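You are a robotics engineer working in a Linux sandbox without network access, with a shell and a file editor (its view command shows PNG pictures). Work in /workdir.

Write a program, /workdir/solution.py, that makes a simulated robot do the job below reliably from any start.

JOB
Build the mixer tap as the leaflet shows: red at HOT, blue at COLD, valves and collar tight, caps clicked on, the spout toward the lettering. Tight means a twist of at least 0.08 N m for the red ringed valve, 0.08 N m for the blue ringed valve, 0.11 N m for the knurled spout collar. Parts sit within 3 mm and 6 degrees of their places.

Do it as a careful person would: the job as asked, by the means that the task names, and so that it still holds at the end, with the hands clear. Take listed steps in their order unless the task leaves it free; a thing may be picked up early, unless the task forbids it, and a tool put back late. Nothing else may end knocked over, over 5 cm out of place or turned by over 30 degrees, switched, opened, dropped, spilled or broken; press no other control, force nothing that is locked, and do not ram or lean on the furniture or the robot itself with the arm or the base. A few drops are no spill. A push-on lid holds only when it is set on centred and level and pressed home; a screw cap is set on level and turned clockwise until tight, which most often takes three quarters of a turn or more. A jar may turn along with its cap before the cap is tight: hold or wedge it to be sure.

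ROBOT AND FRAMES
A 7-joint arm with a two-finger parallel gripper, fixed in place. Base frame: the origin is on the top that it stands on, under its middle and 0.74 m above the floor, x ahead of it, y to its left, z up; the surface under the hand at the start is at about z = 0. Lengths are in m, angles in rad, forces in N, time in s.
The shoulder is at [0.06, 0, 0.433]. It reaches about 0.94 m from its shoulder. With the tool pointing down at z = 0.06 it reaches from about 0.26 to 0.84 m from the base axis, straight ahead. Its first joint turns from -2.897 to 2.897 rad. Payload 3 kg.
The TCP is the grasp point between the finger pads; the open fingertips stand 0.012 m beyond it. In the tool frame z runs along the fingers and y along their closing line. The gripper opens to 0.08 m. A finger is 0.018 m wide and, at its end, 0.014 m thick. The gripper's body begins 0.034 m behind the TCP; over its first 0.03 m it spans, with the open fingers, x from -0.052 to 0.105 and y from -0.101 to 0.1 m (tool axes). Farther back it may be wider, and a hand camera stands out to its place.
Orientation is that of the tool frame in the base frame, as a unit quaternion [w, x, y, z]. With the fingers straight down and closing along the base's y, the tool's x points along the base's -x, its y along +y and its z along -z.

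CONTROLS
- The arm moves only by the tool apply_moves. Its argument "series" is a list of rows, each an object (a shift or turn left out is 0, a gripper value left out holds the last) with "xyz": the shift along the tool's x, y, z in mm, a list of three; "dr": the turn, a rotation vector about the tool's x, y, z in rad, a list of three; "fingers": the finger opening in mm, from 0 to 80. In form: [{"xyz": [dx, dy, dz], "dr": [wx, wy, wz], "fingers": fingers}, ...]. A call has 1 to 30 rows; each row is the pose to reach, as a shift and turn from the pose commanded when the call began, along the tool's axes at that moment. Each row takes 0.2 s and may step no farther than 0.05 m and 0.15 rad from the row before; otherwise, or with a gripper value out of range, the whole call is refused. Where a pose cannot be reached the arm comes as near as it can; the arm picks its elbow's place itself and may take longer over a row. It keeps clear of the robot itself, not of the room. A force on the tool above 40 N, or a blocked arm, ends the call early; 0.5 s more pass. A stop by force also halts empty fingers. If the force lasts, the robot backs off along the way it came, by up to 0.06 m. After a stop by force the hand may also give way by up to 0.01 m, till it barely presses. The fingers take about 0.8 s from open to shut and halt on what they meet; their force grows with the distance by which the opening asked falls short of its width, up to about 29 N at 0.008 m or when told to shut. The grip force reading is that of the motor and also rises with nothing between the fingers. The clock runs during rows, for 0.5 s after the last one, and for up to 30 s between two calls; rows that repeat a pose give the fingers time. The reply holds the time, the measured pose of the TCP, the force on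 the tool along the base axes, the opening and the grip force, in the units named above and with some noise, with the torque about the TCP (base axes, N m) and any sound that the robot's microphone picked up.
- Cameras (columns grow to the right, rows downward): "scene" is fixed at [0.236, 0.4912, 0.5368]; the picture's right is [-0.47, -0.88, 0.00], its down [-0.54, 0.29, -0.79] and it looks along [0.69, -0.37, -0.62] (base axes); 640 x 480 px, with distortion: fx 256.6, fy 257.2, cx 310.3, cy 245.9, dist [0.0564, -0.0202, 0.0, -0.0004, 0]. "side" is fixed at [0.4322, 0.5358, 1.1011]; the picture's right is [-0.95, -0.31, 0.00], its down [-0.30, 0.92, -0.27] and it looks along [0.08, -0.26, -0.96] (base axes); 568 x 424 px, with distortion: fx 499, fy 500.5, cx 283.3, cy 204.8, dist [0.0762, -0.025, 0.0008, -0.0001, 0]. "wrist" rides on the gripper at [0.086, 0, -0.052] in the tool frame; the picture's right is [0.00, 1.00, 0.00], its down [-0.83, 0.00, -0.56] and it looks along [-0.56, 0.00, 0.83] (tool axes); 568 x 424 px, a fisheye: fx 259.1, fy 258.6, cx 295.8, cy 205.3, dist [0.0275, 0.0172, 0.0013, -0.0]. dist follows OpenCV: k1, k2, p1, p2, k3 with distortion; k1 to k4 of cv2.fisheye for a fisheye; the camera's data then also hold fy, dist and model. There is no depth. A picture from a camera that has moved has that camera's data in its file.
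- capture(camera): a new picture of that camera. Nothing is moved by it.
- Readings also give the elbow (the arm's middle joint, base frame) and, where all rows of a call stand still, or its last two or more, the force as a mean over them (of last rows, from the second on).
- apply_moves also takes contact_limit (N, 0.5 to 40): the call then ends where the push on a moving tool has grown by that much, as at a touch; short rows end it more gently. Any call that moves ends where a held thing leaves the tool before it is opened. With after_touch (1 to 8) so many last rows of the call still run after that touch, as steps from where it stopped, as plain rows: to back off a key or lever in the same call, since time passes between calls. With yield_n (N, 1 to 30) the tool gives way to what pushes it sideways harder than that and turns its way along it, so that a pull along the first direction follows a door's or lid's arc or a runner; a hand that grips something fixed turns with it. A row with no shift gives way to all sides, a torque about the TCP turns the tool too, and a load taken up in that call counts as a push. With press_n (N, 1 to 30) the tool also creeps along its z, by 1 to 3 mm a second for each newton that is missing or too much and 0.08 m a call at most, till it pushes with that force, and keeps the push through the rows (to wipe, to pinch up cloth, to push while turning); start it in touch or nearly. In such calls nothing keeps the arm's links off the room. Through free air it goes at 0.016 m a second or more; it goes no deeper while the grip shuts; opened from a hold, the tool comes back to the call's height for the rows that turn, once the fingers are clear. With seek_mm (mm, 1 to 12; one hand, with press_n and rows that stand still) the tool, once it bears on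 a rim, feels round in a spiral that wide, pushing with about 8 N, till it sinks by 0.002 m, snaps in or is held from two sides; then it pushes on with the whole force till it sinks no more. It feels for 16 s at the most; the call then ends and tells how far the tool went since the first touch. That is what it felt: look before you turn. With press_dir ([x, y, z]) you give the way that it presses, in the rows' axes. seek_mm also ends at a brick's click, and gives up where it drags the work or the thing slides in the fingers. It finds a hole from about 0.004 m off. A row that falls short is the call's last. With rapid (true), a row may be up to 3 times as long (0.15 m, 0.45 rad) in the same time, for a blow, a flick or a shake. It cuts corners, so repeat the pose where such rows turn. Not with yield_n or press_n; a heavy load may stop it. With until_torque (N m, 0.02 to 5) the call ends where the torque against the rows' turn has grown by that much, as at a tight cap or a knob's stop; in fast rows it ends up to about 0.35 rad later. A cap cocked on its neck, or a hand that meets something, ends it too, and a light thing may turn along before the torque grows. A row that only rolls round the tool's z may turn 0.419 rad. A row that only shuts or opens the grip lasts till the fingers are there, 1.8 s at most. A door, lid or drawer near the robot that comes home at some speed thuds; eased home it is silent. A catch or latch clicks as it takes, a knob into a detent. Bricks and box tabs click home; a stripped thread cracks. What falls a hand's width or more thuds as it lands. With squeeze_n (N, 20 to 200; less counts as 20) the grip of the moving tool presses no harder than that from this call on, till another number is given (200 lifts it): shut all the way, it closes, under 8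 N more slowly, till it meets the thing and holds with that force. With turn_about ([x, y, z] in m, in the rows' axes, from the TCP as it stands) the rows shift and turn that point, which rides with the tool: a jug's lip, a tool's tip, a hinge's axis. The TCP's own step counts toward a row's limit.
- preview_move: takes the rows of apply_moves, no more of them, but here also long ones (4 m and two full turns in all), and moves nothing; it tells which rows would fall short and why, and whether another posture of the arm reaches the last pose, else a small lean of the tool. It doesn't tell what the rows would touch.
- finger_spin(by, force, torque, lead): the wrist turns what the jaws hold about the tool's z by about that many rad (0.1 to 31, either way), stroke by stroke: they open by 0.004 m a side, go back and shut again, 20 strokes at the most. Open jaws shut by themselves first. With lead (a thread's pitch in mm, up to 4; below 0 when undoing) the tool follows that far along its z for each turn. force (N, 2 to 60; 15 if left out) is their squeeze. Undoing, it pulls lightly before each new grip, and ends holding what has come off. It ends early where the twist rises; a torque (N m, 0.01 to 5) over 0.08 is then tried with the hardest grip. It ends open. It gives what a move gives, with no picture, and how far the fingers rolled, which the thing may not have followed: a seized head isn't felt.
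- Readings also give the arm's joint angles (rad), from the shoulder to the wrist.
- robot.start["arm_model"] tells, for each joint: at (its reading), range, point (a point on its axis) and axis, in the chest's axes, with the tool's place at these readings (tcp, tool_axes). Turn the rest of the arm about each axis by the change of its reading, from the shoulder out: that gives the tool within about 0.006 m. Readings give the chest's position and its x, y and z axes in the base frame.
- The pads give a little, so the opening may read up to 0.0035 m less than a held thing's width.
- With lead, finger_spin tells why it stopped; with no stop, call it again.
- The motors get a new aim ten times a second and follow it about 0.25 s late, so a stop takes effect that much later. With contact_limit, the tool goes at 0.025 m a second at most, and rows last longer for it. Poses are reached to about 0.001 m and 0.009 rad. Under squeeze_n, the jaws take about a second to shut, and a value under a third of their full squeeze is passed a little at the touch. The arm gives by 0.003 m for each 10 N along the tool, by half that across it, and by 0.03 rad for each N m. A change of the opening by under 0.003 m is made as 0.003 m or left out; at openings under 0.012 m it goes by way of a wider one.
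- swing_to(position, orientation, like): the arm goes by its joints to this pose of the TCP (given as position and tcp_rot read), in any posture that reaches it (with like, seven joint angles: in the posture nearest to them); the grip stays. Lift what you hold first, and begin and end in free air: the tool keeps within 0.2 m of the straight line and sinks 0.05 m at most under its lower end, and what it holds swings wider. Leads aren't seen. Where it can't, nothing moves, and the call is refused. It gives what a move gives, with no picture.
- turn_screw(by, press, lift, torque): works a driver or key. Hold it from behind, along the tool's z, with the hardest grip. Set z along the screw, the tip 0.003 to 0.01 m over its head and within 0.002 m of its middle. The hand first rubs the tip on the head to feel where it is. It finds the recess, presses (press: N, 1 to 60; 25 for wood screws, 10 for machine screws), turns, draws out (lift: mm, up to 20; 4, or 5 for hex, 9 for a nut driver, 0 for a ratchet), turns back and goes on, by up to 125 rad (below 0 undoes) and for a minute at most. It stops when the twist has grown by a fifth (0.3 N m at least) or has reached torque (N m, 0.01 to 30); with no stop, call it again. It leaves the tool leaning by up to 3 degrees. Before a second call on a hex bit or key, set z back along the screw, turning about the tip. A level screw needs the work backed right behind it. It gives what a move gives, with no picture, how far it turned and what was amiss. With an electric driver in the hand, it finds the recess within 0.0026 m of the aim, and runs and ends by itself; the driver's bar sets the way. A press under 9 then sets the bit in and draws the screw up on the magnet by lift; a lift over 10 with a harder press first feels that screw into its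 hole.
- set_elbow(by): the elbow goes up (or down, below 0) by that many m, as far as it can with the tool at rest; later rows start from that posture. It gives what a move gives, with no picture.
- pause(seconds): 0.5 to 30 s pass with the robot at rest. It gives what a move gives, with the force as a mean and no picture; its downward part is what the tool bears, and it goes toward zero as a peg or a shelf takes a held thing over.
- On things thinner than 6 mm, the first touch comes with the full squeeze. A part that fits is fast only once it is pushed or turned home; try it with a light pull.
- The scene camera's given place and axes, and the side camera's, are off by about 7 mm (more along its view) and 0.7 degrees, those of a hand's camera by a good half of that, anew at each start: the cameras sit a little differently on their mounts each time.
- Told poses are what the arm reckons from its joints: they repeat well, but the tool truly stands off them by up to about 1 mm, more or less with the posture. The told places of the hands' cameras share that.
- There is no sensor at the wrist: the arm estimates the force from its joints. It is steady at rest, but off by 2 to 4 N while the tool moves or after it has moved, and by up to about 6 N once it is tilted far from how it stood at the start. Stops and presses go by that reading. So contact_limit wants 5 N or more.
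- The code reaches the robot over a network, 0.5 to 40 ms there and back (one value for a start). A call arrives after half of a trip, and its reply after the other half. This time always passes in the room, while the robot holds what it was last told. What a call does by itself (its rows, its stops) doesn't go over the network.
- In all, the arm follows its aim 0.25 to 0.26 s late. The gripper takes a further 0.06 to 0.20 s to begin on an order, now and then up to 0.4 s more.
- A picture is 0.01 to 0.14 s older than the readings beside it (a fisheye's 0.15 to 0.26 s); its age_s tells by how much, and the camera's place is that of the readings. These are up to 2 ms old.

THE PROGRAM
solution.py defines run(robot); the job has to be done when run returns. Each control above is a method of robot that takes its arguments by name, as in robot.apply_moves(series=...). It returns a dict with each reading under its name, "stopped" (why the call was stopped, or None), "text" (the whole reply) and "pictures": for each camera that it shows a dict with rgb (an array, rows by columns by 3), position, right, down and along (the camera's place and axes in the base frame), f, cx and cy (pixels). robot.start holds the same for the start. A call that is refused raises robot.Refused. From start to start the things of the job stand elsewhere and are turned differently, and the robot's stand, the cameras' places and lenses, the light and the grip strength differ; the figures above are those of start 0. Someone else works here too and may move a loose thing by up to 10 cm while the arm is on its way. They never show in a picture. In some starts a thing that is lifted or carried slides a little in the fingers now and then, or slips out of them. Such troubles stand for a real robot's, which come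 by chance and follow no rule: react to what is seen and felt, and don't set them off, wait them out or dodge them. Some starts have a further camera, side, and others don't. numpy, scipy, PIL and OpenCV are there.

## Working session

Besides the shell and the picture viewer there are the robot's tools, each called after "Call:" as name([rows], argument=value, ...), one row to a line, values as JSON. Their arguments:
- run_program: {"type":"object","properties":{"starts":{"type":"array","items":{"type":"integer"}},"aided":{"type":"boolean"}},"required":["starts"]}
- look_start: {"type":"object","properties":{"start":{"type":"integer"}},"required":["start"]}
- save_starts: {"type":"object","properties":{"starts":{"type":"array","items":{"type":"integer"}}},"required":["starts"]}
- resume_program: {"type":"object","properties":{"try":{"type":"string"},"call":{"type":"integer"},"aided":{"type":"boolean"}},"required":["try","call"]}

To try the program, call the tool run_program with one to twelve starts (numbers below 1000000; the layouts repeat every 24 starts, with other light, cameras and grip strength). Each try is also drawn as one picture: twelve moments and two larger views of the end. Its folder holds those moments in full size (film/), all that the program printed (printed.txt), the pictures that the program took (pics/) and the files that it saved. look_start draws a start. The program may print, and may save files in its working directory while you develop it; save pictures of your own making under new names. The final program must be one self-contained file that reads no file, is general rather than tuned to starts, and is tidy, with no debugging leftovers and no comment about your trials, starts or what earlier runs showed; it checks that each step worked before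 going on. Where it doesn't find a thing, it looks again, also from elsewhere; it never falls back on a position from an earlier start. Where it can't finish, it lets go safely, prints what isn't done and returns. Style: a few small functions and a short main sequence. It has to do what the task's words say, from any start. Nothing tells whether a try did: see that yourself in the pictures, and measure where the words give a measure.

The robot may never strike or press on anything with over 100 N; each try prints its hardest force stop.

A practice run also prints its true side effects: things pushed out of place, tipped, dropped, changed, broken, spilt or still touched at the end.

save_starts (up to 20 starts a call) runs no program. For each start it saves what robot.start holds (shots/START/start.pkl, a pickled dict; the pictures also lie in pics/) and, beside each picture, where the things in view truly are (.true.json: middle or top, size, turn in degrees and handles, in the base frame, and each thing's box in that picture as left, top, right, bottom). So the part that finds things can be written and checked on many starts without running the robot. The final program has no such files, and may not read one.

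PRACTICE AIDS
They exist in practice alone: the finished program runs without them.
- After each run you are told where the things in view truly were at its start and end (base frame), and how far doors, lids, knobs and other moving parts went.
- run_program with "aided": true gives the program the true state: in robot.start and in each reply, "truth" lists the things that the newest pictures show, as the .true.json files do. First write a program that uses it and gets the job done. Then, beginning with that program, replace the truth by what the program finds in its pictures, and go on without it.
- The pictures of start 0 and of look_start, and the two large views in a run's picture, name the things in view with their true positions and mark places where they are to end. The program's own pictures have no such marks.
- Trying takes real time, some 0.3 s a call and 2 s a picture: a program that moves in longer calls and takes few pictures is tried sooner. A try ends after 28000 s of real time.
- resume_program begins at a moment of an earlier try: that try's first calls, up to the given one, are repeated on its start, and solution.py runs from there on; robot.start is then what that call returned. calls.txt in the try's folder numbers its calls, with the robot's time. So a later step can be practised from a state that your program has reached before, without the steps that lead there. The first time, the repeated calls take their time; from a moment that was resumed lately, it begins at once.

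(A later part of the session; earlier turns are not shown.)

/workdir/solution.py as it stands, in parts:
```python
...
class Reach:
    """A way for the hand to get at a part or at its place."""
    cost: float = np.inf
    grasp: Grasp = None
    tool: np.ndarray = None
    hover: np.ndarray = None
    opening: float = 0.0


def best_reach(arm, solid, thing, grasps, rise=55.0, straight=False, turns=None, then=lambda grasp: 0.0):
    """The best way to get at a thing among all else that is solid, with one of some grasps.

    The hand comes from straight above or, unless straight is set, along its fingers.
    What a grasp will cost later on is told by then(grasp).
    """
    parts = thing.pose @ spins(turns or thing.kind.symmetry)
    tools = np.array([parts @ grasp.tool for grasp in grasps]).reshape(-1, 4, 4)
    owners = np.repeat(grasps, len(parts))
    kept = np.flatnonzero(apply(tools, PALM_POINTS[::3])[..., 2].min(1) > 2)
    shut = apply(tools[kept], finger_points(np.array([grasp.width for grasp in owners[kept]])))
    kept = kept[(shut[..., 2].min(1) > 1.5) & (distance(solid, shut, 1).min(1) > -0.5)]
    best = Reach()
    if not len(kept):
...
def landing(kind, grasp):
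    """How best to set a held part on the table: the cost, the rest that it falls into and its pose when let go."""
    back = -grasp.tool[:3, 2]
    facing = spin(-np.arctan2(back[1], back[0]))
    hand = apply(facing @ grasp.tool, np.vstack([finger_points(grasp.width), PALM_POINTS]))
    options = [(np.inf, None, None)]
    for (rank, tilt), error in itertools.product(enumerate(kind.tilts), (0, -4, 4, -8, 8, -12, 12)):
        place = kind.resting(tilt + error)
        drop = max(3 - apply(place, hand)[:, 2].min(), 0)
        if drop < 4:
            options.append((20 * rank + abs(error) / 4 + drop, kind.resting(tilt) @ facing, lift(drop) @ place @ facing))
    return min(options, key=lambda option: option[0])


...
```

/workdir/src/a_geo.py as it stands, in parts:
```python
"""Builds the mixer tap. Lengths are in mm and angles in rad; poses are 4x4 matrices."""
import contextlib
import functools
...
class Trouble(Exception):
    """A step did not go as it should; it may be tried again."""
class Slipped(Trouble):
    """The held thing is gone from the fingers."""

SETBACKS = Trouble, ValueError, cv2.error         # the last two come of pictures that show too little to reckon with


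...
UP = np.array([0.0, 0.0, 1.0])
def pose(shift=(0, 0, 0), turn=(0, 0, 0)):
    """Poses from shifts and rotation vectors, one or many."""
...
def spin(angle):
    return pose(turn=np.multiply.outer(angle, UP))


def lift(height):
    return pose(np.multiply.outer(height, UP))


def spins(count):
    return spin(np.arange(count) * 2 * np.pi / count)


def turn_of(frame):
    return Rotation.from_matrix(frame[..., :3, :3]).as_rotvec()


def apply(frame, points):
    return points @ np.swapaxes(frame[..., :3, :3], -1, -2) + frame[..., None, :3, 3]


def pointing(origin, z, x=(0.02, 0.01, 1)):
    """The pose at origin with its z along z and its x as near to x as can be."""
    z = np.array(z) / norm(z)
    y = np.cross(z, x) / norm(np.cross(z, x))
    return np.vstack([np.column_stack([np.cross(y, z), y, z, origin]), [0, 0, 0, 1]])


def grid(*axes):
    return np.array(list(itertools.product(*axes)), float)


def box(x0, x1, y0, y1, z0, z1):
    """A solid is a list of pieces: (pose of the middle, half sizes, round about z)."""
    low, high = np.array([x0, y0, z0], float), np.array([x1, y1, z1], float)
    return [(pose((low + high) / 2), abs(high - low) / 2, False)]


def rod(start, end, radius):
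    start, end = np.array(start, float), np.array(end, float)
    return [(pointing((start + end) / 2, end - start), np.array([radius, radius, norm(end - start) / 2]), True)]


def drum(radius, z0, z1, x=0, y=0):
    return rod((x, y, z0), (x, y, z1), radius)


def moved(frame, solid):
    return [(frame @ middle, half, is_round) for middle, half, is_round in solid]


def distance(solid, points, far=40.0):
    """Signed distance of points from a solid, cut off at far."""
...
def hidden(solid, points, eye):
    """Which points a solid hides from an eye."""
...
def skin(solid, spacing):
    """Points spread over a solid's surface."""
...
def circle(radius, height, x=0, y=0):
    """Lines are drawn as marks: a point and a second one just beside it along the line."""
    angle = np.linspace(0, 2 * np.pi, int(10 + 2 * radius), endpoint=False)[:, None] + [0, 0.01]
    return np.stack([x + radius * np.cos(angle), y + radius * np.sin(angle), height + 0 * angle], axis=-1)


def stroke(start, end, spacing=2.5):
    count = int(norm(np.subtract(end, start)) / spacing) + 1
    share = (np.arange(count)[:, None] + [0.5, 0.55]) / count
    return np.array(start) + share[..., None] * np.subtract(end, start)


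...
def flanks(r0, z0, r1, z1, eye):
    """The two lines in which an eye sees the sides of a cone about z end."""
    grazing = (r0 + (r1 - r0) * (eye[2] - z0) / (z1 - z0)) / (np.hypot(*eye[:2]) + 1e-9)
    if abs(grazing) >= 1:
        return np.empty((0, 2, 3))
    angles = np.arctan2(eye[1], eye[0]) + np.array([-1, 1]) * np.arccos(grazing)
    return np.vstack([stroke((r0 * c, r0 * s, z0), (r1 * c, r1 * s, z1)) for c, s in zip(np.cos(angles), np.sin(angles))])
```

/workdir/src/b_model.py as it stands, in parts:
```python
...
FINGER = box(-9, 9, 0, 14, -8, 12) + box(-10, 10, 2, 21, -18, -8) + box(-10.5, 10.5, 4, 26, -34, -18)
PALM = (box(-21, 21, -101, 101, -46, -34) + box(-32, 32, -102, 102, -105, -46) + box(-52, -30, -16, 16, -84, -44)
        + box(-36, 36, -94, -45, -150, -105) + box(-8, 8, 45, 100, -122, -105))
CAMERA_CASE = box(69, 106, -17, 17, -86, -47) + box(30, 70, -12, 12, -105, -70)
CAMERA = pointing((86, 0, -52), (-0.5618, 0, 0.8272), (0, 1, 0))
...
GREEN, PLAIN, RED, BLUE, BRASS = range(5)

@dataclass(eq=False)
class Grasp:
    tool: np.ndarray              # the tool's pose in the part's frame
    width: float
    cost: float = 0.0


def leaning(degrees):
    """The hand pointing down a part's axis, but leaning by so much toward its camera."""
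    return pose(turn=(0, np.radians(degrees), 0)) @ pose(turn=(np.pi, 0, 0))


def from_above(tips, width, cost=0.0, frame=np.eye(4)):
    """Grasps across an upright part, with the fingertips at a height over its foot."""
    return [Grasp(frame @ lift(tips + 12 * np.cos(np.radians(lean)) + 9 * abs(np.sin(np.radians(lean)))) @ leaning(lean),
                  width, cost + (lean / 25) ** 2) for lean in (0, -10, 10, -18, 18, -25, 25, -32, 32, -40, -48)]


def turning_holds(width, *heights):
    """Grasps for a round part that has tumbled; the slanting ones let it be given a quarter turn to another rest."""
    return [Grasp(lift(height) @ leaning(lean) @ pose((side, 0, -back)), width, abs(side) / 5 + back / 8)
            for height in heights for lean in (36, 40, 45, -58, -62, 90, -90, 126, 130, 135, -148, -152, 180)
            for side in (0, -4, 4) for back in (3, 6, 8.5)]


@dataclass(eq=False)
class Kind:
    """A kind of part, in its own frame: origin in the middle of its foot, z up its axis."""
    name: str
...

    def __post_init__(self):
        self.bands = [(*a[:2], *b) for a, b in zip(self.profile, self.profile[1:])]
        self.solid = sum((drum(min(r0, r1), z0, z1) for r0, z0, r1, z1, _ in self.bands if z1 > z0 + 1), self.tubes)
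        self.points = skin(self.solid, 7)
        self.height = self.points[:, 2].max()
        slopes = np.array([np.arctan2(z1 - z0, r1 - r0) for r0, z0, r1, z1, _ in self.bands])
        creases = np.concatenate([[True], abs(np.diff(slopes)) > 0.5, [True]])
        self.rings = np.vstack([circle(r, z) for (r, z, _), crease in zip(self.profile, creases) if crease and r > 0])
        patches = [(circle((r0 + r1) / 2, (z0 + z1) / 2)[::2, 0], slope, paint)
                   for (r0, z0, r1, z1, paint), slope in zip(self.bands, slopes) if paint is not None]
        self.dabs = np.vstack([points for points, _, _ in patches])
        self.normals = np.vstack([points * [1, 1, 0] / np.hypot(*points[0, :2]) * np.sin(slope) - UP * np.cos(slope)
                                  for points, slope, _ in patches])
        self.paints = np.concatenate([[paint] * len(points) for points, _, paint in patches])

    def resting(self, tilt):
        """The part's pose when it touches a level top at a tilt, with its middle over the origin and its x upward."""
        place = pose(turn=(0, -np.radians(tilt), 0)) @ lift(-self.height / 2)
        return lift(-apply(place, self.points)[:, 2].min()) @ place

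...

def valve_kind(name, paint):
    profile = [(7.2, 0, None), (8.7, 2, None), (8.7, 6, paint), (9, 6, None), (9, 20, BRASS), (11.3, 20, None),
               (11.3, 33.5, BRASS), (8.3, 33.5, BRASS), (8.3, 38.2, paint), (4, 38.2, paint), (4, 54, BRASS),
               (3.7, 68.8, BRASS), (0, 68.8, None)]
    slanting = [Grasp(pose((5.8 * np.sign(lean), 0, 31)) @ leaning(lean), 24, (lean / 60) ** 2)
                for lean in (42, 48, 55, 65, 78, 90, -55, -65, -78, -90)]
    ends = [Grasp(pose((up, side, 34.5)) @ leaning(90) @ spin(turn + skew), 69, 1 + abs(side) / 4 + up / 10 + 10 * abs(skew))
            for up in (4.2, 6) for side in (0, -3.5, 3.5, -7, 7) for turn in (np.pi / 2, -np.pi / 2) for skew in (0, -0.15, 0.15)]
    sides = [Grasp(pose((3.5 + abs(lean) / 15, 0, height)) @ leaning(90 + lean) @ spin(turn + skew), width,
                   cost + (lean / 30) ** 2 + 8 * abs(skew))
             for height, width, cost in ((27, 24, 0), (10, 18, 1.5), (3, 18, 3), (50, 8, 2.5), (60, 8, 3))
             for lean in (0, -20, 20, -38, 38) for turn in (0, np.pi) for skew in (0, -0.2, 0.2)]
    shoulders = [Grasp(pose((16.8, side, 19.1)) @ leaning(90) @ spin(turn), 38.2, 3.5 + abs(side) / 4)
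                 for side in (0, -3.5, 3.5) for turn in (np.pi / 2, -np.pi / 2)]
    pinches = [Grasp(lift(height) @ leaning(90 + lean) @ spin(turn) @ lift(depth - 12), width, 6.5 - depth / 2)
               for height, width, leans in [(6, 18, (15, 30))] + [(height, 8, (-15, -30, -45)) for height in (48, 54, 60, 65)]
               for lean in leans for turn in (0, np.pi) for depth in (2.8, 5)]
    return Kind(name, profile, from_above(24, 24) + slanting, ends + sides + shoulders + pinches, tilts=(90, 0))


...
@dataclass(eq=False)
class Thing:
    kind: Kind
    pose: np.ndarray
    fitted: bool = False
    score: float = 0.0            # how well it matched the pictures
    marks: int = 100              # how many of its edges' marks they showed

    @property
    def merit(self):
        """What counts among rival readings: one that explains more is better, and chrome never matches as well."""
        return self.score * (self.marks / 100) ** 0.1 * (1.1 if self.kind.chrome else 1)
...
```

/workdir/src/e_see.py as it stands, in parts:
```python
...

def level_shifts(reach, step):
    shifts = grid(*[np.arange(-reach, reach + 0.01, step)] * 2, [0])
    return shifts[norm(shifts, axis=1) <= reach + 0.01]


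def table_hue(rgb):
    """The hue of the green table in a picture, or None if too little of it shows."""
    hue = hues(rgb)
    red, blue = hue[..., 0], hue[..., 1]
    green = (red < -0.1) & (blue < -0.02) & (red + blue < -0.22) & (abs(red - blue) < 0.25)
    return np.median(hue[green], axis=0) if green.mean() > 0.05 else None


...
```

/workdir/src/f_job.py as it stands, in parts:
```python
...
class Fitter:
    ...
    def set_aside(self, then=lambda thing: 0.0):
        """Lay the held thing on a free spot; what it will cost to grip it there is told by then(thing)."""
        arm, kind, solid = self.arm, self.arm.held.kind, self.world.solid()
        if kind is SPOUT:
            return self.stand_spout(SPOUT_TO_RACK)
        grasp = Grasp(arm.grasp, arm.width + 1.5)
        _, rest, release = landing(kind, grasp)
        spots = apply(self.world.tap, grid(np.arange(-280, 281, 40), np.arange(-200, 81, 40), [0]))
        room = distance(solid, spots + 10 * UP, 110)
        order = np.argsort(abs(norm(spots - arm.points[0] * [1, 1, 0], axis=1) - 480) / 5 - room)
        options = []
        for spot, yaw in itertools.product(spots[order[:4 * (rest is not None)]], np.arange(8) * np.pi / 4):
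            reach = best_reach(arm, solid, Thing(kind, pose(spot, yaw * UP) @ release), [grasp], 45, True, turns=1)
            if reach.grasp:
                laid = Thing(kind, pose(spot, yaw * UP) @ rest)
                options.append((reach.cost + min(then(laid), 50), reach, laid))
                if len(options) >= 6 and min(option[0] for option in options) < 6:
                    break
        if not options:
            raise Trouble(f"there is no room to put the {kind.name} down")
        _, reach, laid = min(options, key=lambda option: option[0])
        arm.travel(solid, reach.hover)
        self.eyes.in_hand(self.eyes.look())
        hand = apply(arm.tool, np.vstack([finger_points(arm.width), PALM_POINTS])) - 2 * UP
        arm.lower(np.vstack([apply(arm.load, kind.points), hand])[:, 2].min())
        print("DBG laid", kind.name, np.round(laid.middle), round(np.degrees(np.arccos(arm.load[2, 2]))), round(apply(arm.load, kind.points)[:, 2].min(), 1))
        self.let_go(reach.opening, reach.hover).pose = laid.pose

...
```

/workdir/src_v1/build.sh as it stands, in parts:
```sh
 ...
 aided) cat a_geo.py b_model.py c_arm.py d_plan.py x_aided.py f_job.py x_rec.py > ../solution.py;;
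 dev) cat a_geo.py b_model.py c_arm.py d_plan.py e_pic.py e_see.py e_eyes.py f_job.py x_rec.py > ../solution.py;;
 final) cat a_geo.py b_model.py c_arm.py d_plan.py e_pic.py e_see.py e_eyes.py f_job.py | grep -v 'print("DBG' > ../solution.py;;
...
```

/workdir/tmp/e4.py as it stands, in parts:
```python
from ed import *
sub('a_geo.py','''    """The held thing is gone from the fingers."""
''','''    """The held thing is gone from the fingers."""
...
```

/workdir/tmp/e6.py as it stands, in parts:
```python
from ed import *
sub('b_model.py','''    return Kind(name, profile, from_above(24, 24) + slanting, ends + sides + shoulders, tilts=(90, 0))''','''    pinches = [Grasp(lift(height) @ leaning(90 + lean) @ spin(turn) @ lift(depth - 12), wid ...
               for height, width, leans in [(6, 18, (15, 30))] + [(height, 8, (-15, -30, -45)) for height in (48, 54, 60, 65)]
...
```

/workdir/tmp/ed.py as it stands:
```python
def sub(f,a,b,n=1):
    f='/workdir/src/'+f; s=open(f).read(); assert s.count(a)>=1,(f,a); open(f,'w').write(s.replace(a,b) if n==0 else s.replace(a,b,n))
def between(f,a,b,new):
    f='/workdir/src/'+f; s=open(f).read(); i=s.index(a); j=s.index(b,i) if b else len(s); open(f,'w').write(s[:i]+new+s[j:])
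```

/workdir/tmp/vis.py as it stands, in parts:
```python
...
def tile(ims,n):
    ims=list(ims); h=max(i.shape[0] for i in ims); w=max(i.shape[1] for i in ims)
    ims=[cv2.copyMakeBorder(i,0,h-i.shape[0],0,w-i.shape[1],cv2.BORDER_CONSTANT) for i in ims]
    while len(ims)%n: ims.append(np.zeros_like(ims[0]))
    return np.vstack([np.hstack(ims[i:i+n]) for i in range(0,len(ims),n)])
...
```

```bash
cd /workdir; cp -r src src_bak_056; cd tmp; cat > e1.py <<'E'
from ed import *
between('a_geo.py','"""Builds','import contextlib','''"""Builds the mixer tap in the leaflet's order: valves, shrouds, handles, caps, bush, collar, spout.

The tap and its parts are found by matching models of them to the pictures of the hand's camera. Grasps and ways
are chosen against a model of the hand, the arm and all that was seen. Each step is checked, and tried again if
it went wrong. Lengths are in mm and angles in rad; poses are 4x4 matrices.
"""
''')
sub('a_geo.py','''SETBACKS = Trouble, ValueError, cv2.error         # the last two come of pictures that show too little to reckon with
''','''SETBACKS = Trouble, ValueError, IndexError, cv2.error       # the last three come of pictures that show too little
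''')
sub('a_geo.py','''    angles = np.arctan2(eye[1], eye[0]) + np.array([-1, 1]) * np.arccos(grazing)
    return np.vstack([stroke((r0 * c, r0 * s, z0), (r1 * c, r1 * s, z1)) for c, s in zip(np.cos(angles), np.sin(angles))])
''','''    sides = spin(azimuth(eye) + np.array([-1, 1]) * np.arccos(grazing))
    return np.vstack([stroke(*ends) for ends in apply(sides, np.array([(r0, 0, z0), (r1, 0, z1)]))])
''')
sub('a_geo.py','''def turn_of(frame):''','''def azimuth(vector):
    return np.arctan2(vector[1], vector[0])


def turn_of(frame):''')
sub('a_geo.py','''def box(x0,''','''def level_shifts(reach, step):
    shifts = grid(*[np.arange(-reach, reach + 0.01, step)] * 2, [0])
    return shifts[norm(shifts, axis=1) <= reach + 0.01]


def box(x0,''')
between('e_see.py','def level_shifts','def table_hue','')
sub('a_geo.py','''def spins(count):
''','''def spins(count):
    """So many even turns about z."""
''')
sub('a_geo.py','''def apply(frame, points):
''','''def apply(frame, points):
    """Points as one pose or many carry them."""
''')
sub('a_geo.py','''def drum(radius, z0, z1, x=0, y=0):
''','''def drum(radius, z0, z1, x=0, y=0):
    """An upright rod."""
''')

between('b_model.py','def from_above','@dataclass(eq=False)\nclass Kind','''def from_above(tips, width, cost=0.0, frame=np.eye(4)):
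    """Grasps across an upright part, with the fingertips at a height over its foot."""
    leans = np.array([0, -10, 10, -18, 18, -25, 25, -32, 32, -40, -48])
    heights = tips + 12 * np.cos(np.radians(leans)) + 9 * abs(np.sin(np.radians(leans)))
    return [Grasp(frame @ lift(height) @ leaning(lean), width, cost + (lean / 25) ** 2)
            for height, lean in zip(heights, leans)]


def turning_holds(width, *heights):
    """Grasps for a round part that has tumbled; the slanting ones let it be given a quarter turn to another rest."""
    leans = 36, 40, 45, -58, -62, 90, -90, 126, 130, 135, -148, -152, 180
    return [Grasp(lift(height) @ leaning(lean) @ pose((side, 0, -back)), width, abs(side) / 5 + back / 8)
            for height, lean, side, back in grid(heights, leans, (0, -4, 4), (3, 6, 8.5))]


''')
between('b_model.py','''    def __post_init__(self):''','''    def resting''','''    def __post_init__(self):
        self.bands = [(*a[:2], *b) for a, b in zip(self.profile, self.profile[1:])]
        self.solid = sum((drum(min(r0, r1), z0, z1) for r0, z0, r1, z1, _ in self.bands if z1 > z0 + 1), self.tubes)
        self.points = skin(self.solid, 7)
        self.height = self.points[:, 2].max()
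        slopes = np.array([np.arctan2(z1 - z0, r1 - r0) for r0, z0, r1, z1, _ in self.bands])
        creases = np.concatenate([[True], abs(np.diff(slopes)) > 0.5, [True]])
        self.rings = np.vstack([circle(r, z) for (r, z, _), crease in zip(self.profile, creases) if crease and r > 0])
        patches = [(circle((r0 + r1) / 2, (z0 + z1) / 2)[::2, 0], slope, paint)
                   for (r0, z0, r1, z1, paint), slope in zip(self.bands, slopes) if paint is not None]
        self.dabs = np.vstack([points for points, _, _ in patches])     # points whose paint is known
        self.normals = np.vstack([points * [1, 1, 0] / np.hypot(*points[0, :2]) * np.sin(slope) - UP * np.cos(slope)
                                  for points, slope, _ in patches])
        self.paints = np.concatenate([[paint] * len(points) for points, _, paint in patches])

''')
sub('b_model.py','''"""The part's pose when it touches a level top at a tilt, with its middle over the origin and its x upward."""''','''"""The part's pose on a level top at a tilt, with its middle over the origin and its x upward."""''')
between('b_model.py','def valve_kind','@dataclass(eq=False)\nclass Thing','''def valve_holds():
    """Grasps for a valve that lies in a narrow place: end to end, from the side, nose to shoulder, or by a pinch."""
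    across, along = (np.pi / 2, -np.pi / 2), (0, np.pi)
    ends = [Grasp(pose((up, side, 34.5)) @ leaning(90) @ spin(turn + skew), 69,
                  1 + abs(side) / 4 + up / 10 + 10 * abs(skew))
            for up, side, turn, skew in grid((4.2, 6), (0, -3.5, 3.5, -7, 7), across, (0, -0.15, 0.15))]
    sides = [Grasp(pose((3.5 + abs(lean) / 15, 0, height)) @ leaning(90 + lean) @ spin(turn + skew), width,
                   cost + (lean / 30) ** 2 + 8 * abs(skew))
             for height, width, cost in ((27, 24, 0), (10, 18, 1.5), (3, 18, 3), (50, 8, 2.5), (60, 8, 3))
             for lean, turn, skew in grid((0, -20, 20, -38, 38), along, (0, -0.2, 0.2))]
    shoulders = [Grasp(pose((16.8, side, 19.1)) @ leaning(90) @ spin(turn), 38.2, 3.5 + abs(side) / 4)
                 for side, turn in grid((0, -3.5, 3.5), across)]
    places = np.vstack([grid([6], [18], (15, 30)), grid((48, 54, 60, 65), [8], (-15, -30, -45))])
    pinches = [Grasp(lift(height) @ leaning(90 + lean) @ spin(turn) @ lift(depth - 12), width, 6.5 - depth / 2)
               for height, width, lean in places for turn, depth in grid(along, (2.8, 5))]
    return ends + sides + shoulders + pinches


def valve_kind(name, paint):
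    profile = [(7.2, 0, None), (8.7, 2, None), (8.7, 6, paint), (9, 6, None), (9, 20, BRASS), (11.3, 20, None),
               (11.3, 33.5, BRASS), (8.3, 33.5, BRASS), (8.3, 38.2, paint), (4, 38.2, paint), (4, 54, BRASS),
               (3.7, 68.8, BRASS), (0, 68.8, None)]
    slanting = [Grasp(pose((5.8 * np.sign(lean), 0, 31)) @ leaning(lean), 24, (lean / 60) ** 2)
                for lean in (42, 48, 55, 65, 78, 90, -55, -65, -78, -90)]
    return Kind(name, profile, from_above(24, 24) + slanting, valve_holds(), tilts=(90, 0))


def cap_kind(name, paint):
    return Kind(name, [(4.3, 0, None), (10.5, 0, paint), (10.5, 11.5, paint), (6, 13.5, paint), (0, 14, paint)],
                from_above(2.3, 21) + from_above(4.5, 21, 0.5), turning_holds(21, 6, 8))


def handle_kind():
    arm = rod((12.5, 0, 9), (21, 0, 9), 3.3) + rod((21.5, 0, 9), (27.2, 0, 9), 5.2)
    diagonal = spin(np.pi / 4)
    return Kind("handle", [(12.5, 0, None), (12.5, 18, None), (5.7, 18, PLAIN)],
                from_above(2.5, 29, 0, diagonal) + from_above(5, 29, 0.5, diagonal) + from_above(4, 57, 2),
                tubes=sum((moved(quarter, arm) for quarter in spins(4)), []), symmetry=4, chrome=True, tilts=(0,))


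def spout_kind():
    profile = [(8.3, 0, None), (9.8, 2, None), (9.8, 30, BRASS), (13.3, 30, None), (13.3, 35, None),
               (12.2, 41, None), (10.5, 42, None)]
    arch = [from_above(177, 22, frame=pose((38, 0, 0), turn * UP)) for turn in (np.pi, 0)]
    riser = [Grasp(lift(height) @ spin(side + roll) @ pose((5.5, 0, 0)) @ leaning(lean), 22,
                   3 + abs(height - 125) / 8 + 3 * abs(roll))
             for height, side, roll, lean in
             grid((125, 117, 133), (np.pi / 2, -np.pi / 2), (0, -0.3, 0.3), (56, 66, 78, 90))]
    tubes = sum((rod(a, b, 10.5) for a, b in zip(SPOUT_PATH, SPOUT_PATH[1:])), drum(12, 106, 124, 110))
    return Kind("spout", profile, arch[0] + riser, arch[0] + arch[1], tubes, symmetry=1)


SPOUT_PATH = [(0, 0, 42), *[(55 - 55 * np.cos(a), 0, 136 + 55 * np.sin(a)) for a in np.linspace(0, np.pi, 13)],
              (110, 0, 124)]
SPOUT_SAG = lift(20) @ pose(turn=(0, 0.07, 0)) @ lift(-20)      # it leans by its weight, within the play of its seat

RED_VALVE, BLUE_VALVE = VALVES = valve_kind("red valve", RED), valve_kind("blue valve", BLUE)
RED_CAP, BLUE_CAP = CAPS = cap_kind("red cap", RED), cap_kind("blue cap", BLUE)
HANDLE, SPOUT = handle_kind(), spout_kind()
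SHROUD = Kind("shroud", [(14, 0, None), (20, 0, PLAIN), (20, 20, PLAIN), (18.3, 22.4, None), (15.5, 23.8, None),
                         (4.5, 24, PLAIN)], from_above(4.5, 40), turning_holds(40, 9, 13), chrome=True)
BUSH = Kind("bush", [(10.3, 0, None), (12.2, 0, PLAIN), (12.2, 40, PLAIN), (10.3, 40, PLAIN)],
            from_above(31.5, 25), turning_holds(25, 22, 30), tilts=(0, 90))
COLLAR = Kind("collar", [(17.5, 0, None), (21, 0, PLAIN), (21, 23, PLAIN), (17, 27, PLAIN), (11.5, 27, PLAIN)],
              from_above(10, 42), turning_holds(42, 10, 15), chrome=True)
PAINTED = {RED: (RED_VALVE, RED_CAP), BLUE: (BLUE_VALVE, BLUE_CAP), PLAIN: (SHROUD, HANDLE, COLLAR, BUSH)}
PAIRS = SHROUD, HANDLE


''')
sub('b_model.py','''class Thing:
''','''class Thing:
    """A part in the room."""
''')
sub('b_model.py','''class Grasp:
''','''class Grasp:
    """A way to hold a part."""
''')
E
python3 e1.py
cat > ../src/c_arm.py <<'E'


# ---------------------------------------------------------------- the arm

FINGER_POINTS, PALM_POINTS = skin(FINGER, 7), skin(PALM + CAMERA_CASE, 15)
# The wrist and the forearm as balls: on the tool's axis (z, radius), and from the wrist joint on
# (share of the way to the elbow, offset along that joint's axis, radius).
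WRIST_BALLS = np.array([(-135, 50), (-185, 58), (-240, 60)])
FOREARM_BALLS = np.array([(0, 0, 66), (0, 85, 58), (0.25, 75, 52), (0.5, 30, 62), (0.75, 0, 65)])
BALL_RADII = np.concatenate([WRIST_BALLS[:, 1], FOREARM_BALLS[:, 2]])


def finger_points(opening):
    """Points on both fingers, for one opening or many."""
    one = FINGER_POINTS + np.multiply.outer(opening, [0, 0.5, 0])[..., None, :]
    return np.concatenate([one, one * [1, -1, 1]], axis=-2)


def gap(solid, points):
    """Least distance of each set of points from a solid and from the table."""
    return np.minimum(distance(solid, points, 22), points[..., 2]).min(-1)


def tightness(gaps, wanted):
    """The cost of keeping less of a gap than is wanted."""
    return np.where(gaps > 0.4, 4 * np.maximum(1 - gaps / wanted, 0) ** 2, np.inf)


def cheapest(options, **default):
    """Of some tuples, the one that begins with the least cost."""
    return min(options, key=lambda option: option[0], **default)


def stopped_by(reply, *reasons):
    return any(reason in (reply["stopped"] or "") for reason in reasons)


class Linkage:
    """A model of the arm's joints and links, to tell what it can reach."""

    def __init__(self, start):
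        model = start["arm_model"]
        chest = pose(1000 * np.array(start["chest position"]))
        chest[:3, :3] = np.transpose(start["chest axes"])
        self.zero = np.array(model["at"])
        self.points = apply(chest, 1000 * np.array(model["point"]))
        self.axes = np.array(model["axis"]) @ chest[:3, :3].T
        self.rest = chest @ pointing(1000 * np.array(model["tcp"]), model["tool_axes"][2], model["tool_axes"][0])
        self.low, self.high = np.array(model["range"]).T
        self.low[3], self.high[5] = 0.6, 2.3        # the elbow stays bent, and the wrist does not fold back
        self.mid_roll = (self.low[6] + self.high[6]) / 2
        self.shoulder = self.points[0]

    def chain(self, joints):
        """The tool's poses, and a point and the direction of each axis, for many postures."""
        frame, points, axes = np.tile(np.eye(4), (len(joints), 1, 1)), [], []
        for point, axis, angle in zip(self.points, self.axes, (joints - self.zero).T):
            points.append(frame[:, :3, :3] @ point + frame[:, :3, 3])
            axes.append(frame[:, :3, :3] @ axis)
            step = pose(turn=np.outer(angle, axis))
            step[:, :3, 3] = point - step[:, :3, :3] @ point
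            frame = frame @ step
        return frame @ self.rest, np.stack(points, 1), np.stack(axes, 1)

    def solve(self, goals, joints, inset=0.0, relax=0.0):
        """Postures near some others for many tool poses, and by how much they miss.

        The joints keep an inset off their ends; relax draws the upper arm's and the forearm's twist toward none.
        """
        for round_ in range(24):
            tools, points, axes = self.chain(joints)
            error = np.hstack([(goals - tools)[:, :3, 3] / 300, turn_of(goals @ inv(tools))])
            jacobian = np.concatenate([np.cross(axes, tools[:, None, :3, 3] - points) / 300, axes], axis=2)
            draw = np.array([0, 0, 1, 0, 0.6, 0, 0]) * relax * 0.6 ** max(round_ - 8, 0)
            stiffness = jacobian @ jacobian.transpose(0, 2, 1) + np.diag(draw + 0.004)
            step = np.linalg.solve(stiffness, jacobian @ error[..., None] - (draw * joints)[..., None])[..., 0]
            joints = joints + step / np.maximum(abs(step).max(1, keepdims=True) / 0.4, 1)
            joints[:, :6] = np.clip(joints[:, :6], self.low[:6] + inset, self.high[:6] - inset)
        joints[:, 6] = (joints[:, 6] - self.mid_roll + np.pi) % (2 * np.pi) - np.pi + self.mid_roll
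        return joints, norm(error, axis=1)

    def postures(self, goals):
        """Elbow-up postures for many tool poses, and how strained each is (infinite if out of reach)."""
        joints = np.tile([0, 0.4, 0, 1.8, 0, 0.9, 0], (len(goals), 1))
        joints[:, 0] = azimuth((goals[:, :3, 3] - 200 * goals[:, :3, 2] - self.shoulder).T)
        roll = inv(self.chain(joints)[0]) @ goals
        joints[:, 6] = np.arctan2(roll[:, 1, 0] - roll[:, 0, 1], roll[:, 0, 0] + roll[:, 1, 1])
        joints, misses = self.solve(goals, joints, relax=0.05)
        margin = np.minimum(joints - self.low, self.high - joints)
        strain = (np.maximum(1 - margin / 0.35, 0) ** 2).sum(1) * 3 + 0.3 * (joints[:, [2, 4]] ** 2).sum(1)
        return joints, np.where((misses < 0.004) & (margin.min(1) > 0.06), strain, np.inf)

    def body_gap(self, solid, tools, joints):
        """How far the palm, wrist and forearm keep from a solid, at tool poses near those of some postures."""
        posed, points, axes = self.chain(joints)
        forearm = points[:, 4:5] + FOREARM_BALLS[:, :2] @ np.stack([points[:, 3] - points[:, 4], axes[:, 5]], axis=1)
        wrist = apply(tools, np.outer(WRIST_BALLS[:, 0], UP))
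        balls = np.concatenate([wrist, forearm + (tools - posed)[:, None, :3, 3]], axis=1)
        links = (np.minimum(distance(solid, balls, 100), balls[..., 2]) - BALL_RADII).min(1)
        return np.minimum(links, gap(solid, apply(tools, PALM_POINTS)))


class Arm(Linkage):
    """The robot's moves and readings."""

    def __init__(self, robot):
        super().__init__(robot.start)
        self.robot = robot
        self.held = self.grasp = self.held_width = None
        self.heard = ""
        self.note(robot.start)

    def note(self, reply):
        """Take in a reply's readings, and notice when a held thing is gone."""
        w, x, y, z = reply["tcp_rot"]
        self.tool = pose(1000 * np.array(reply["position"]), Rotation.from_quat([x, y, z, w]).as_rotvec())
        self.joints = np.array(reply["joint angles"])
        self.width = 1000 * reply["width"]
        self.pressing = norm(reply["contact_force"]) > 13
        self.heard += reply.get("heard") or ""
        if self.held and (self.width < self.held_width - 6 or stopped_by(reply, "left the tool")):
            lost, self.held = self.held, None
            raise Slipped(f"the {lost.kind.name} slipped out of the fingers")
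        return reply

    def do(self, control, **arguments):
        try:
            return self.note(getattr(self.robot, control)(**arguments))
        except self.robot.Refused as refusal:
            raise Trouble(f"the robot refused a move ({refusal})") from refusal

    @property
    def load(self):
        """The pose of the held thing."""
        return self.tool @ inv(self.grasp)

    def is_at(self, goal, shift=6, turn=0.06):
        step = inv(self.tool) @ goal
        return norm(step[:3, 3]) < shift and norm(turn_of(step)) < turn

    def wait(self):
        return self.do("pause", seconds=0.5)

    def fingers(self, opening):
        self.do("apply_moves", series=[{"fingers": float(np.clip(opening, 0, 80))}] * 2)

    def push(self, force, **options):
        """Press straight down with a force."""
        down = self.tool[:3, :3].T @ -UP
        self.do("apply_moves", series=[{}] * 8, press_n=force, press_dir=down.tolist(), **options)

    def follow(self, goals, touch=None):
        """Move through tool poses that lie close together, or till a touch of so many N; whether it was stopped."""
        options = {"contact_limit": touch} if touch else {}
        for first in range(0, len(goals), 30):
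            part = goals[first:first + 30]
            rows = [{"xyz": step[:3, 3].tolist(), "dr": turn_of(step).tolist()} for step in inv(self.tool) @ part]
            reply = self.do("apply_moves", series=rows, **options)
            if not touch and stopped_by(reply, "passed its limit", "blocked"):
                raise Trouble("the hand met something")
            if reply["stopped"] or norm((self.tool - part[-1])[:3, 3]) > 8:
                return bool(reply["stopped"])
        return False

    def line(self, goal, stride=30, touch=None):
        """Move straight to a tool pose; whether a touch stopped it."""
        step = inv(self.tool) @ goal
        count = int(max(norm(step[:3, 3]) / stride, norm(turn_of(step)) / 0.12)) + 1
        share = np.arange(1, count + 1)[:, None] / count
        return self.follow(self.tool @ pose(share * step[:3, 3], share * turn_of(step)), touch)

    def rise(self, height):
        self.line(lift(height) @ self.tool)

    def settle(self, goal, point=(0, 0, 0), within=0.4):
        """Correct the tool's pose till a point that rides with it is where it should be."""
        for _ in range(8):
            if norm(apply(self.tool - goal, np.array([point]))[0, :2]) < within and self.is_at(goal, 1, 0.015):
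                break
            if self.line(goal, touch=12) or self.pressing:
                break

    def lower(self, depth, stride=30):
        """Go down by a depth or till something bears the hand; a first touch may be a false one."""
        goal = lift(-depth) @ self.tool
        for _ in range(2):
            if not self.line(goal, stride, touch=6) or self.tool[2, 3] < goal[2, 3] + 3:
                break

    def costs(self, solid, tools, opening):
        """How awkward it is to stand at each of some tool poses (infinite where it can't be done)."""
        costs = tightness(distance(solid, apply(tools, finger_points(opening)), 6).min(1), 6)
        free = np.isfinite(costs)
        free[free] = gap(solid, apply(tools[free], PALM_POINTS[::4])) > 0.4
        costs[~free] = np.inf
        if free.any():
            joints, strain = self.postures(tools[free])
            costs[free] += strain + tightness(self.body_gap(solid, tools[free], joints), 12)
            costs[free] += 0.05 * abs(joints - self.joints).max(1)
        return costs

    def clearance(self, solid, knots):
        """How much room a way through some postures lacks, all its postures, and the gaps of body and fingers."""
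        points = finger_points(self.width)
        if self.held:
            points = np.vstack([points, apply(inv(self.grasp), self.held.kind.points)])
        knots = np.clip(knots, self.low - 0.2, self.high)
        path = np.vstack([np.linspace(a, b, int(abs(b - a).max() / 0.02) + 2) for a, b in zip(knots, knots[1:])])
        tools = self.chain(path)[0]
        gaps = np.column_stack([self.body_gap(solid, tools, path), gap(solid, apply(tools, points))])
        wanted = 20
        for end in (0, -1):
            away = norm((tools - tools[end])[:, :3, 3], axis=1, keepdims=True)
            wanted = np.minimum(wanted, gaps[end] - 1.5 + 0.1 * away + np.clip(-gaps[end], 0, away / 2))
        return (wanted - gaps).max(), path, gaps

    def way_up(self, solid, tool, joints, height):
        """Postures that lead from a tool pose up to a height: straight, backward or by a step aside."""
        options = []
        for shift in [np.zeros(3), -70 * tool[:3, 2], *60 * spins(8)[:, :3, 0]]:
            out = pose(shift) @ tool
            goals = np.array([out, lift(max(height - out[2, 3], 0)) @ out])
            knots = [joints, *self.solve(goals, np.array([joints, joints]), inset=0.1)[0]]
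            options.append((self.clearance(solid, knots)[0], knots))
            if options[-1][0] <= 0:
                break
        return cheapest(options)[1]

    def route(self, solid, goal):
        """The postures along the lowest way to a goal that keeps clear of a solid."""
        end, options = self.postures(goal[None])[0][0], []
        for rise in (0, 35, 70, 110, 160, 220, 290):
            height = min(self.tool[2, 3], goal[2, 3]) + rise
            knots = self.way_up(solid, self.tool, self.joints, height) + self.way_up(solid, goal, end, height)[::-1]
            lack, path, gaps = self.clearance(solid, knots)
            if (gaps > gaps[[0, -1]].min(0, initial=5) - 2).all():
                options.append((lack, path))
                if lack <= 0:
                    break
        if not options:
            raise Trouble("there is no free way for the hand")
        return cheapest(options)[1]

    def pass_through(self, postures, goal):
        """Move the tool along the way that it takes in some postures, and on to a goal."""
        tools = self.chain(postures)[0]
        steps = inv(tools[:-1]) @ tools[1:]
        effort = np.cumsum(np.maximum(norm(steps[:, :3, 3], axis=1) / 24, norm(turn_of(steps), axis=1) / 0.1))
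        self.follow(np.concatenate([tools[1:][np.diff(effort.astype(int), prepend=0) > 0], [goal]]))

    def travel(self, solid, goal, opening=None):
        """Move through free air to a tool pose; the fingers narrow to an opening before that, or widen to it after."""
        if opening is not None and opening < self.width - 1:
            self.fingers(opening)
        for attempt in range(3):
            if attempt or abs(self.joints[2]) > 1.5:
                self.unwind(solid)
            self.pass_through(self.route(solid, goal), goal)
            if self.is_at(goal):
                break
            print("DBG travel short", attempt, np.round(inv(self.tool) @ goal, 2)[:3, 3], np.round(self.joints, 2))
        else:
            raise Trouble("the arm did not get where it was sent")
        if opening is not None and abs(opening - self.width) > 1:
            self.fingers(opening)
        self.raise_elbow()

    def raise_elbow(self):
        """Bring the elbow up to where the planned postures have it, if it has wandered off."""
        now, planned = self.chain(np.array([self.joints, self.postures(self.tool[None])[0][0]]))[1][:, 3]
        if planned[2] > now[2] + 15 and norm(planned - now) > 90:
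            self.do("set_elbow", by=(planned[2] - now[2]) / 1000)
            print("DBG elbow", round(norm(planned - now)), round(norm(planned - self.chain(self.joints[None])[1][0, 3])))

    def ease_wrist(self):
        """Roll the hand halfway back to the middle of its range."""
        self.line(self.tool @ spin((self.mid_roll - self.joints[6]) / 2))

    def climb(self, solid, hang, relaxed):
        """Rise till the hand, and what hangs so far below it, can swing freely to a relaxed posture."""
        for attempt in range(4):
            way = self.clearance(solid, self.way_up(solid, self.tool, self.joints, 340 + hang))[1]
            self.pass_through(way, self.chain(way[-1:])[0][0])
            height = self.tool[2, 3] - hang
            if height > 300 or attempt and height > 190 and self.clearance(solid, [self.joints, relaxed])[0] <= 0:
                return
            self.do("set_elbow", by=0.2)
            self.line(self.tool @ spin(0.4 * np.sign(self.mid_roll - self.joints[6])))
        raise Trouble("the arm cannot rise from where it is")

    def unwind(self, solid):
        """Rise well clear of everything and take a relaxed posture there."""
        print("DBG unwind", np.round(self.joints, 2))
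        hang = max(self.tool[2, 3] - apply(self.load, self.held.kind.points)[:, 2].min(), 0) if self.held else 0
        relaxed = np.array([azimuth(self.tool[:3, 3] - self.shoulder), 0, 0, 2.3, 0, np.pi - 2.3, self.mid_roll])
        self.climb(solid, hang, relaxed)
        home = lift(hang) @ self.chain(relaxed[None])[0][0]
        x, y, z, w = Rotation.from_matrix(home[:3, :3]).as_quat()
        for _ in range(2):
            try:
                self.note(self.robot.swing_to(position=(home[:3, 3] / 1000).tolist(), orientation=[w, x, y, z],
                                              like=relaxed.tolist()))
                break
            except self.robot.Refused:
                print("DBG swing refused", np.round(self.joints, 2))
                self.line(home)
                self.do("set_elbow", by=0.2)
E
cat > ../src/d_plan.py <<'E'


# ---------------------------------------------------------------- choosing grasps and views

@dataclass
class Reach:
    """A way for the hand to get at a part or at its place."""
    cost: float = np.inf
    grasp: Grasp = None
    tool: np.ndarray = None
    hover: np.ndarray = None
    opening: float = 0.0


def free_grasps(solid, parts, grasps):
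    """Of some grasps on a part at each of some poses, those that leave the shut hand free: tool poses and grasps."""
    tools = np.array([parts @ grasp.tool for grasp in grasps]).reshape(-1, 4, 4)
    owners = np.repeat(grasps, len(parts))
    kept = np.flatnonzero(apply(tools, PALM_POINTS[::3])[..., 2].min(1) > 2)
    shut = apply(tools[kept], finger_points(np.array([grasp.width for grasp in owners[kept]])))
    kept = kept[(shut[..., 2].min(1) > 1.5) & (distance(solid, shut, 1).min(1) > -0.5)]
    return tools[kept], owners[kept]


def best_opening(solid, tools, width):
    """How far to open the fingers round a width, to pass through some tool poses: the cost and the opening."""
    openings = np.minimum(width + np.array([16, 9, 5]), 80)
    gaps = distance(solid, apply(tools[:, None], finger_points(openings)), 6).min((0, 2))
    return cheapest(zip(tightness(gaps, 6) + [0, 0.7, 1.5], openings))


def best_reach(arm, solid, thing, grasps, rise=55.0, straight=False, turns=None, then=lambda grasp: 0.0):
    """The best way to get at a thing among all else that is solid, with one of some grasps.

    The hand comes from straight above or, unless straight is set, along its fingers.
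    What a grasp will cost later on is told by then(grasp).
    """
    tools, grasps = free_grasps(solid, thing.pose @ spins(turns or thing.kind.symmetry), grasps)
    best, then = Reach(), functools.lru_cache(None)(then)
    if not len(tools):
        return best
    joints, costs = arm.postures(tools)
    costs += 0.12 * abs(joints - arm.joints).max(1) + [grasp.cost for grasp in grasps]
    floors = costs + tightness(arm.body_gap(solid + thing.solid, tools, joints), 12)
    for index in itertools.takewhile(lambda index: floors[index] < best.cost, np.argsort(floors)):
        tool, grasp = tools[index], grasps[index]
        for way in [UP] if straight or tool[2, 2] < -0.99 else [UP, -tool[:3, 2]]:
            path = pose(np.outer([0, 0.1, 0.25, 0.45, 0.7, 1], rise * way))
            tight, opening = best_opening(solid, path @ tool, grasp.width)
            if floors[index] + tight >= best.cost:
                continue
            body = arm.body_gap(solid + thing.solid, path @ tool, np.tile(joints[index], (len(path), 1))).min()
            load = distance(solid, apply(path, thing.points), 1).min(1)
            cost = costs[index] + tight + tightness(body, 12)
            comes_free = straight or load.min() > min(load[0], 0) - 2.5
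            if comes_free and cost < best.cost and cost + then(grasp) < best.cost:
                best = Reach(cost + then(grasp), grasp, tool, path[-1] @ tool, opening)
    return best


def landing(kind, grasp):
    """How best to set a held part on the table: the cost, the rest that it falls into and its pose when let go."""
    facing = spin(-azimuth(-grasp.tool[:3, 2]))
    hand = apply(facing @ grasp.tool, np.vstack([finger_points(grasp.width), PALM_POINTS]))
    options = []
    for (rank, tilt), error in itertools.product(enumerate(kind.tilts), (0, -4, 4, -8, 8, -12, 12)):
        place = kind.resting(tilt + error)
        drop = max(3 - apply(place, hand)[:, 2].min(), 0)
        if drop < 4:
            cost = 20 * rank + abs(error) / 4 + drop
            options.append((cost, kind.resting(tilt) @ facing, lift(drop) @ place @ facing))
    return cheapest(options, default=(np.inf, None, None))


def best_spot(arm, world, then):
    """Where best to lay the held part down: the reach, and the part as it will lie.

    What it will cost to grip it there is told by then(thing).
    """
    kind, solid, grasp = arm.held.kind, world.solid(), Grasp(arm.grasp, arm.width + 1.5)
    _, rest, release = landing(kind, grasp)
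    spots = apply(world.tap, grid(np.arange(-280, 281, 40), np.arange(-200, 81, 40), [0]))
    room = distance(solid, spots + 10 * UP, 110)
    order = np.argsort(abs(norm((spots - arm.shoulder)[:, :2], axis=1) - 480) / 5 - room)
    options = []
    for spot, turn in itertools.product([] if rest is None else spots[order[:4]], spins(8)):
        reach = best_reach(arm, solid, Thing(kind, pose(spot) @ turn @ release), [grasp], 45, straight=True, turns=1)
        if reach.grasp:
            laid = Thing(kind, pose(spot) @ turn @ rest)
            options.append((reach.cost + min(then(laid), 50), reach, laid))
            if len(options) >= 6 and cheapest(options)[0] < 6:
                break
    if not options:
        raise Trouble(f"there is no room to put the {kind.name} down")
    return cheapest(options)[1:]


def fingertip_reaches(arm, solid, top):
    """The easiest tool poses that set the shut fingertips on a point, their own costs, and those with the room's."""
    rolls, pitches = np.radians((0, -10, 10, -20, 20, -30, 30)), np.radians(np.arange(-63, 43, 7))
    choices = grid(rolls, pitches, (0, -5, 5), (0, -9, 9))
    roll, pitch, x, y = choices[(choices[:, 0] == 0) | (choices[:, 2:] == 0).all(1)].T
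    lowest = np.column_stack([9 * np.sign(pitch), 14 * np.sign(roll) + y, 12 + 0 * x])
    tips = pose(np.outer(x, (1, 0, 0)), np.column_stack([roll, pitch, 0 * roll])) @ leaning(0) @ pose(-lowest)
    extra = 4 * (roll ** 2 + pitch ** 2) + 0.4 * (roll != 0) + 0.4 * (pitch != 0) + abs(x) / 5 + abs(y) / 15
    tools, extra = (pose(top) @ spins(24)[:, None] @ tips).reshape(-1, 4, 4), np.tile(extra, 24)
    costs = extra + arm.costs(solid, tools, 0)
    tools, extra, costs = (values[np.argsort(costs)[:200]] for values in (tools, extra, costs))
    costs = np.maximum(costs, extra + arm.costs(solid, lift(40) @ tools, 0))
    order = np.argsort(costs)[:min(np.isfinite(costs).sum(), 50)]
    return tools[order], extra[order], costs[order]


def free_slides(arm, solid, thing, top):
    """The slides that a thing is free to make, the likeliest first: its way, the room that it gains, and the risk."""
    twists = (0, -0.2, 0.2, -0.4, 0.4) if thing.lies else (0,)
    moves = grid(np.arange(16) * np.pi / 8, (0, 12, 25, 45, 70, 100), twists)
    heading, length, twist = moves[(moves[:, 1] > 0) | (moves[:, 0] == 0)].T
    shifts = spin(heading)[:, :3, 0] * length[:, None]
    shares = np.linspace(0, 1, 10)[:, None, None]
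    paths = pose(top + shares * shifts, shares * np.outer(twist, UP)) @ pose(-top)
    gaps = distance(solid, apply(paths, thing.points), 3).min(-1)
    around = apply(paths[-1], np.vstack([thing.points[::9], top + np.outer([40, 70, 100], UP).repeat(8, axis=0)]))
    gains = np.sqrt(np.maximum(distance(solid, around, 110), 0)).mean(1)
    gains -= np.maximum(norm((top + shifts - arm.shoulder)[:, :2], axis=1) - 680, 0) / 40
    gains -= gains[0] + length / 400 + abs(twist) / 10
    risks = norm(np.cross(shifts, thing.pose[:3, 2]), axis=1) / 25 * (thing.kind in VALVES)     # a hexagon may tip up
    free = np.flatnonzero((gaps.min(0) > min(gaps[0, 0], 1) - 1) & (length + abs(twist) > 0))
    return [(paths[:, k], gains[k], risks[k]) for k in sorted(free, key=lambda k: risks[k] / 3 - gains[k])]


def best_slide(arm, solid, thing, then):
    """The best way to slide a thing nearer or out of a corner under the fingertips: its cost, reach and move.

    What it will cost to grip the thing afterward is told by then(thing).
    """
    top = apply(thing.pose, (27 if thing.kind in VALVES else thing.kind.height / 2) * UP[None])[0]
    top[2] = thing.points[norm((thing.points - top)[:, :2], axis=1) < 25, 2].max() - 0.8 * (thing.kind in VALVES)
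    tools, extra, at_start = fingertip_reaches(arm, solid, top)
    options = []
    for path, gain, risk in free_slides(arm, solid, thing, top)[:80] if len(tools) else []:
        costs = np.max([at_start] + [extra + arm.costs(solid, step @ tools, 0) for step in path[3::3]], axis=0)
        if np.isfinite(costs.min()):
            after = min(then(Thing(thing.kind, path[-1] @ thing.pose)), 20 if gain > 0.1 else np.inf)
            reach = Reach(tool=tools[costs.argmin()], hover=lift(40) @ tools[costs.argmin()])
            options.append((costs.min() + after + risk + 0.1 * len(options), reach, path[-1]))
            if cheapest(options)[0] < 4 + len(options) / 2:
                break
    return cheapest(options, default=(np.inf, None, None))


def viewpoints(arm, point, range_, avoid=(), heading=None, slant=0.0):
    """Tool poses whose camera sees a point, their postures, and how far each is from what is wished.

    The wishes: a range, eyes to keep away from, a heading for the hand, and a slant off straight above.
    """
    yaw, lean, aside, far = grid(np.arange(16) * np.pi / 8, (-0.5, -0.25, 0, 0.25), (0.1, 0.35, 0.6), (1, 1.4, 1.9)).T
    offsets = np.column_stack([np.sin(aside), 0 * aside, np.cos(aside)]) * (range_ * far)[:, None]
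    tools = pose(point) @ spin(yaw) @ pose(offsets, np.outer(lean, (0, 1, 0))) @ leaning(0) @ pose(-CAMERA[:3, 3])
    joints, costs = arm.postures(tools)
    costs += 0.3 * abs(joints - arm.joints).max(1) + 3 * lean ** 2 + np.where(aside + lean > 0.7, np.inf, 0)
    costs += (2 + 20 * slant) * (aside - slant) ** 2 + 4 * (far - 1)
    if heading is not None:
        costs += 4 * (1 - np.cos(yaw - heading))
    for eye in avoid:
        costs += 8 * np.maximum(1 - norm((tools @ CAMERA)[:, :3, 3] - eye, axis=1) / (0.7 * range_), 0)
    return tools, joints, costs


def best_view(arm, world, point, range_, subject=None, **wishes):
    """The best tool pose from which to see a point, or a thing that is there."""
    tools, joints, costs = viewpoints(arm, point, range_, **wishes)
    solid, others, best = world.solid(), world.solid(subject), (np.inf, None)
    marks = point[None] if subject is None else subject.points[::5]
    for index in itertools.takewhile(lambda index: costs[index] < best[0], np.argsort(costs)):
        tool = tools[index]
        if min(arm.body_gap(solid, tool[None], joints[[index]])[0], gap(solid, apply(tool, finger_points(80)))) > 15:
            covered = hidden(others, marks + 2 * UP, (tool @ CAMERA)[:3, 3]).mean()
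            best = cheapest([best, (costs[index] + 12 * covered, tool)])
    if best[1] is None:
        raise Trouble("there is no place to look from")
    return best[1]
E
```

```text
(no output)
```

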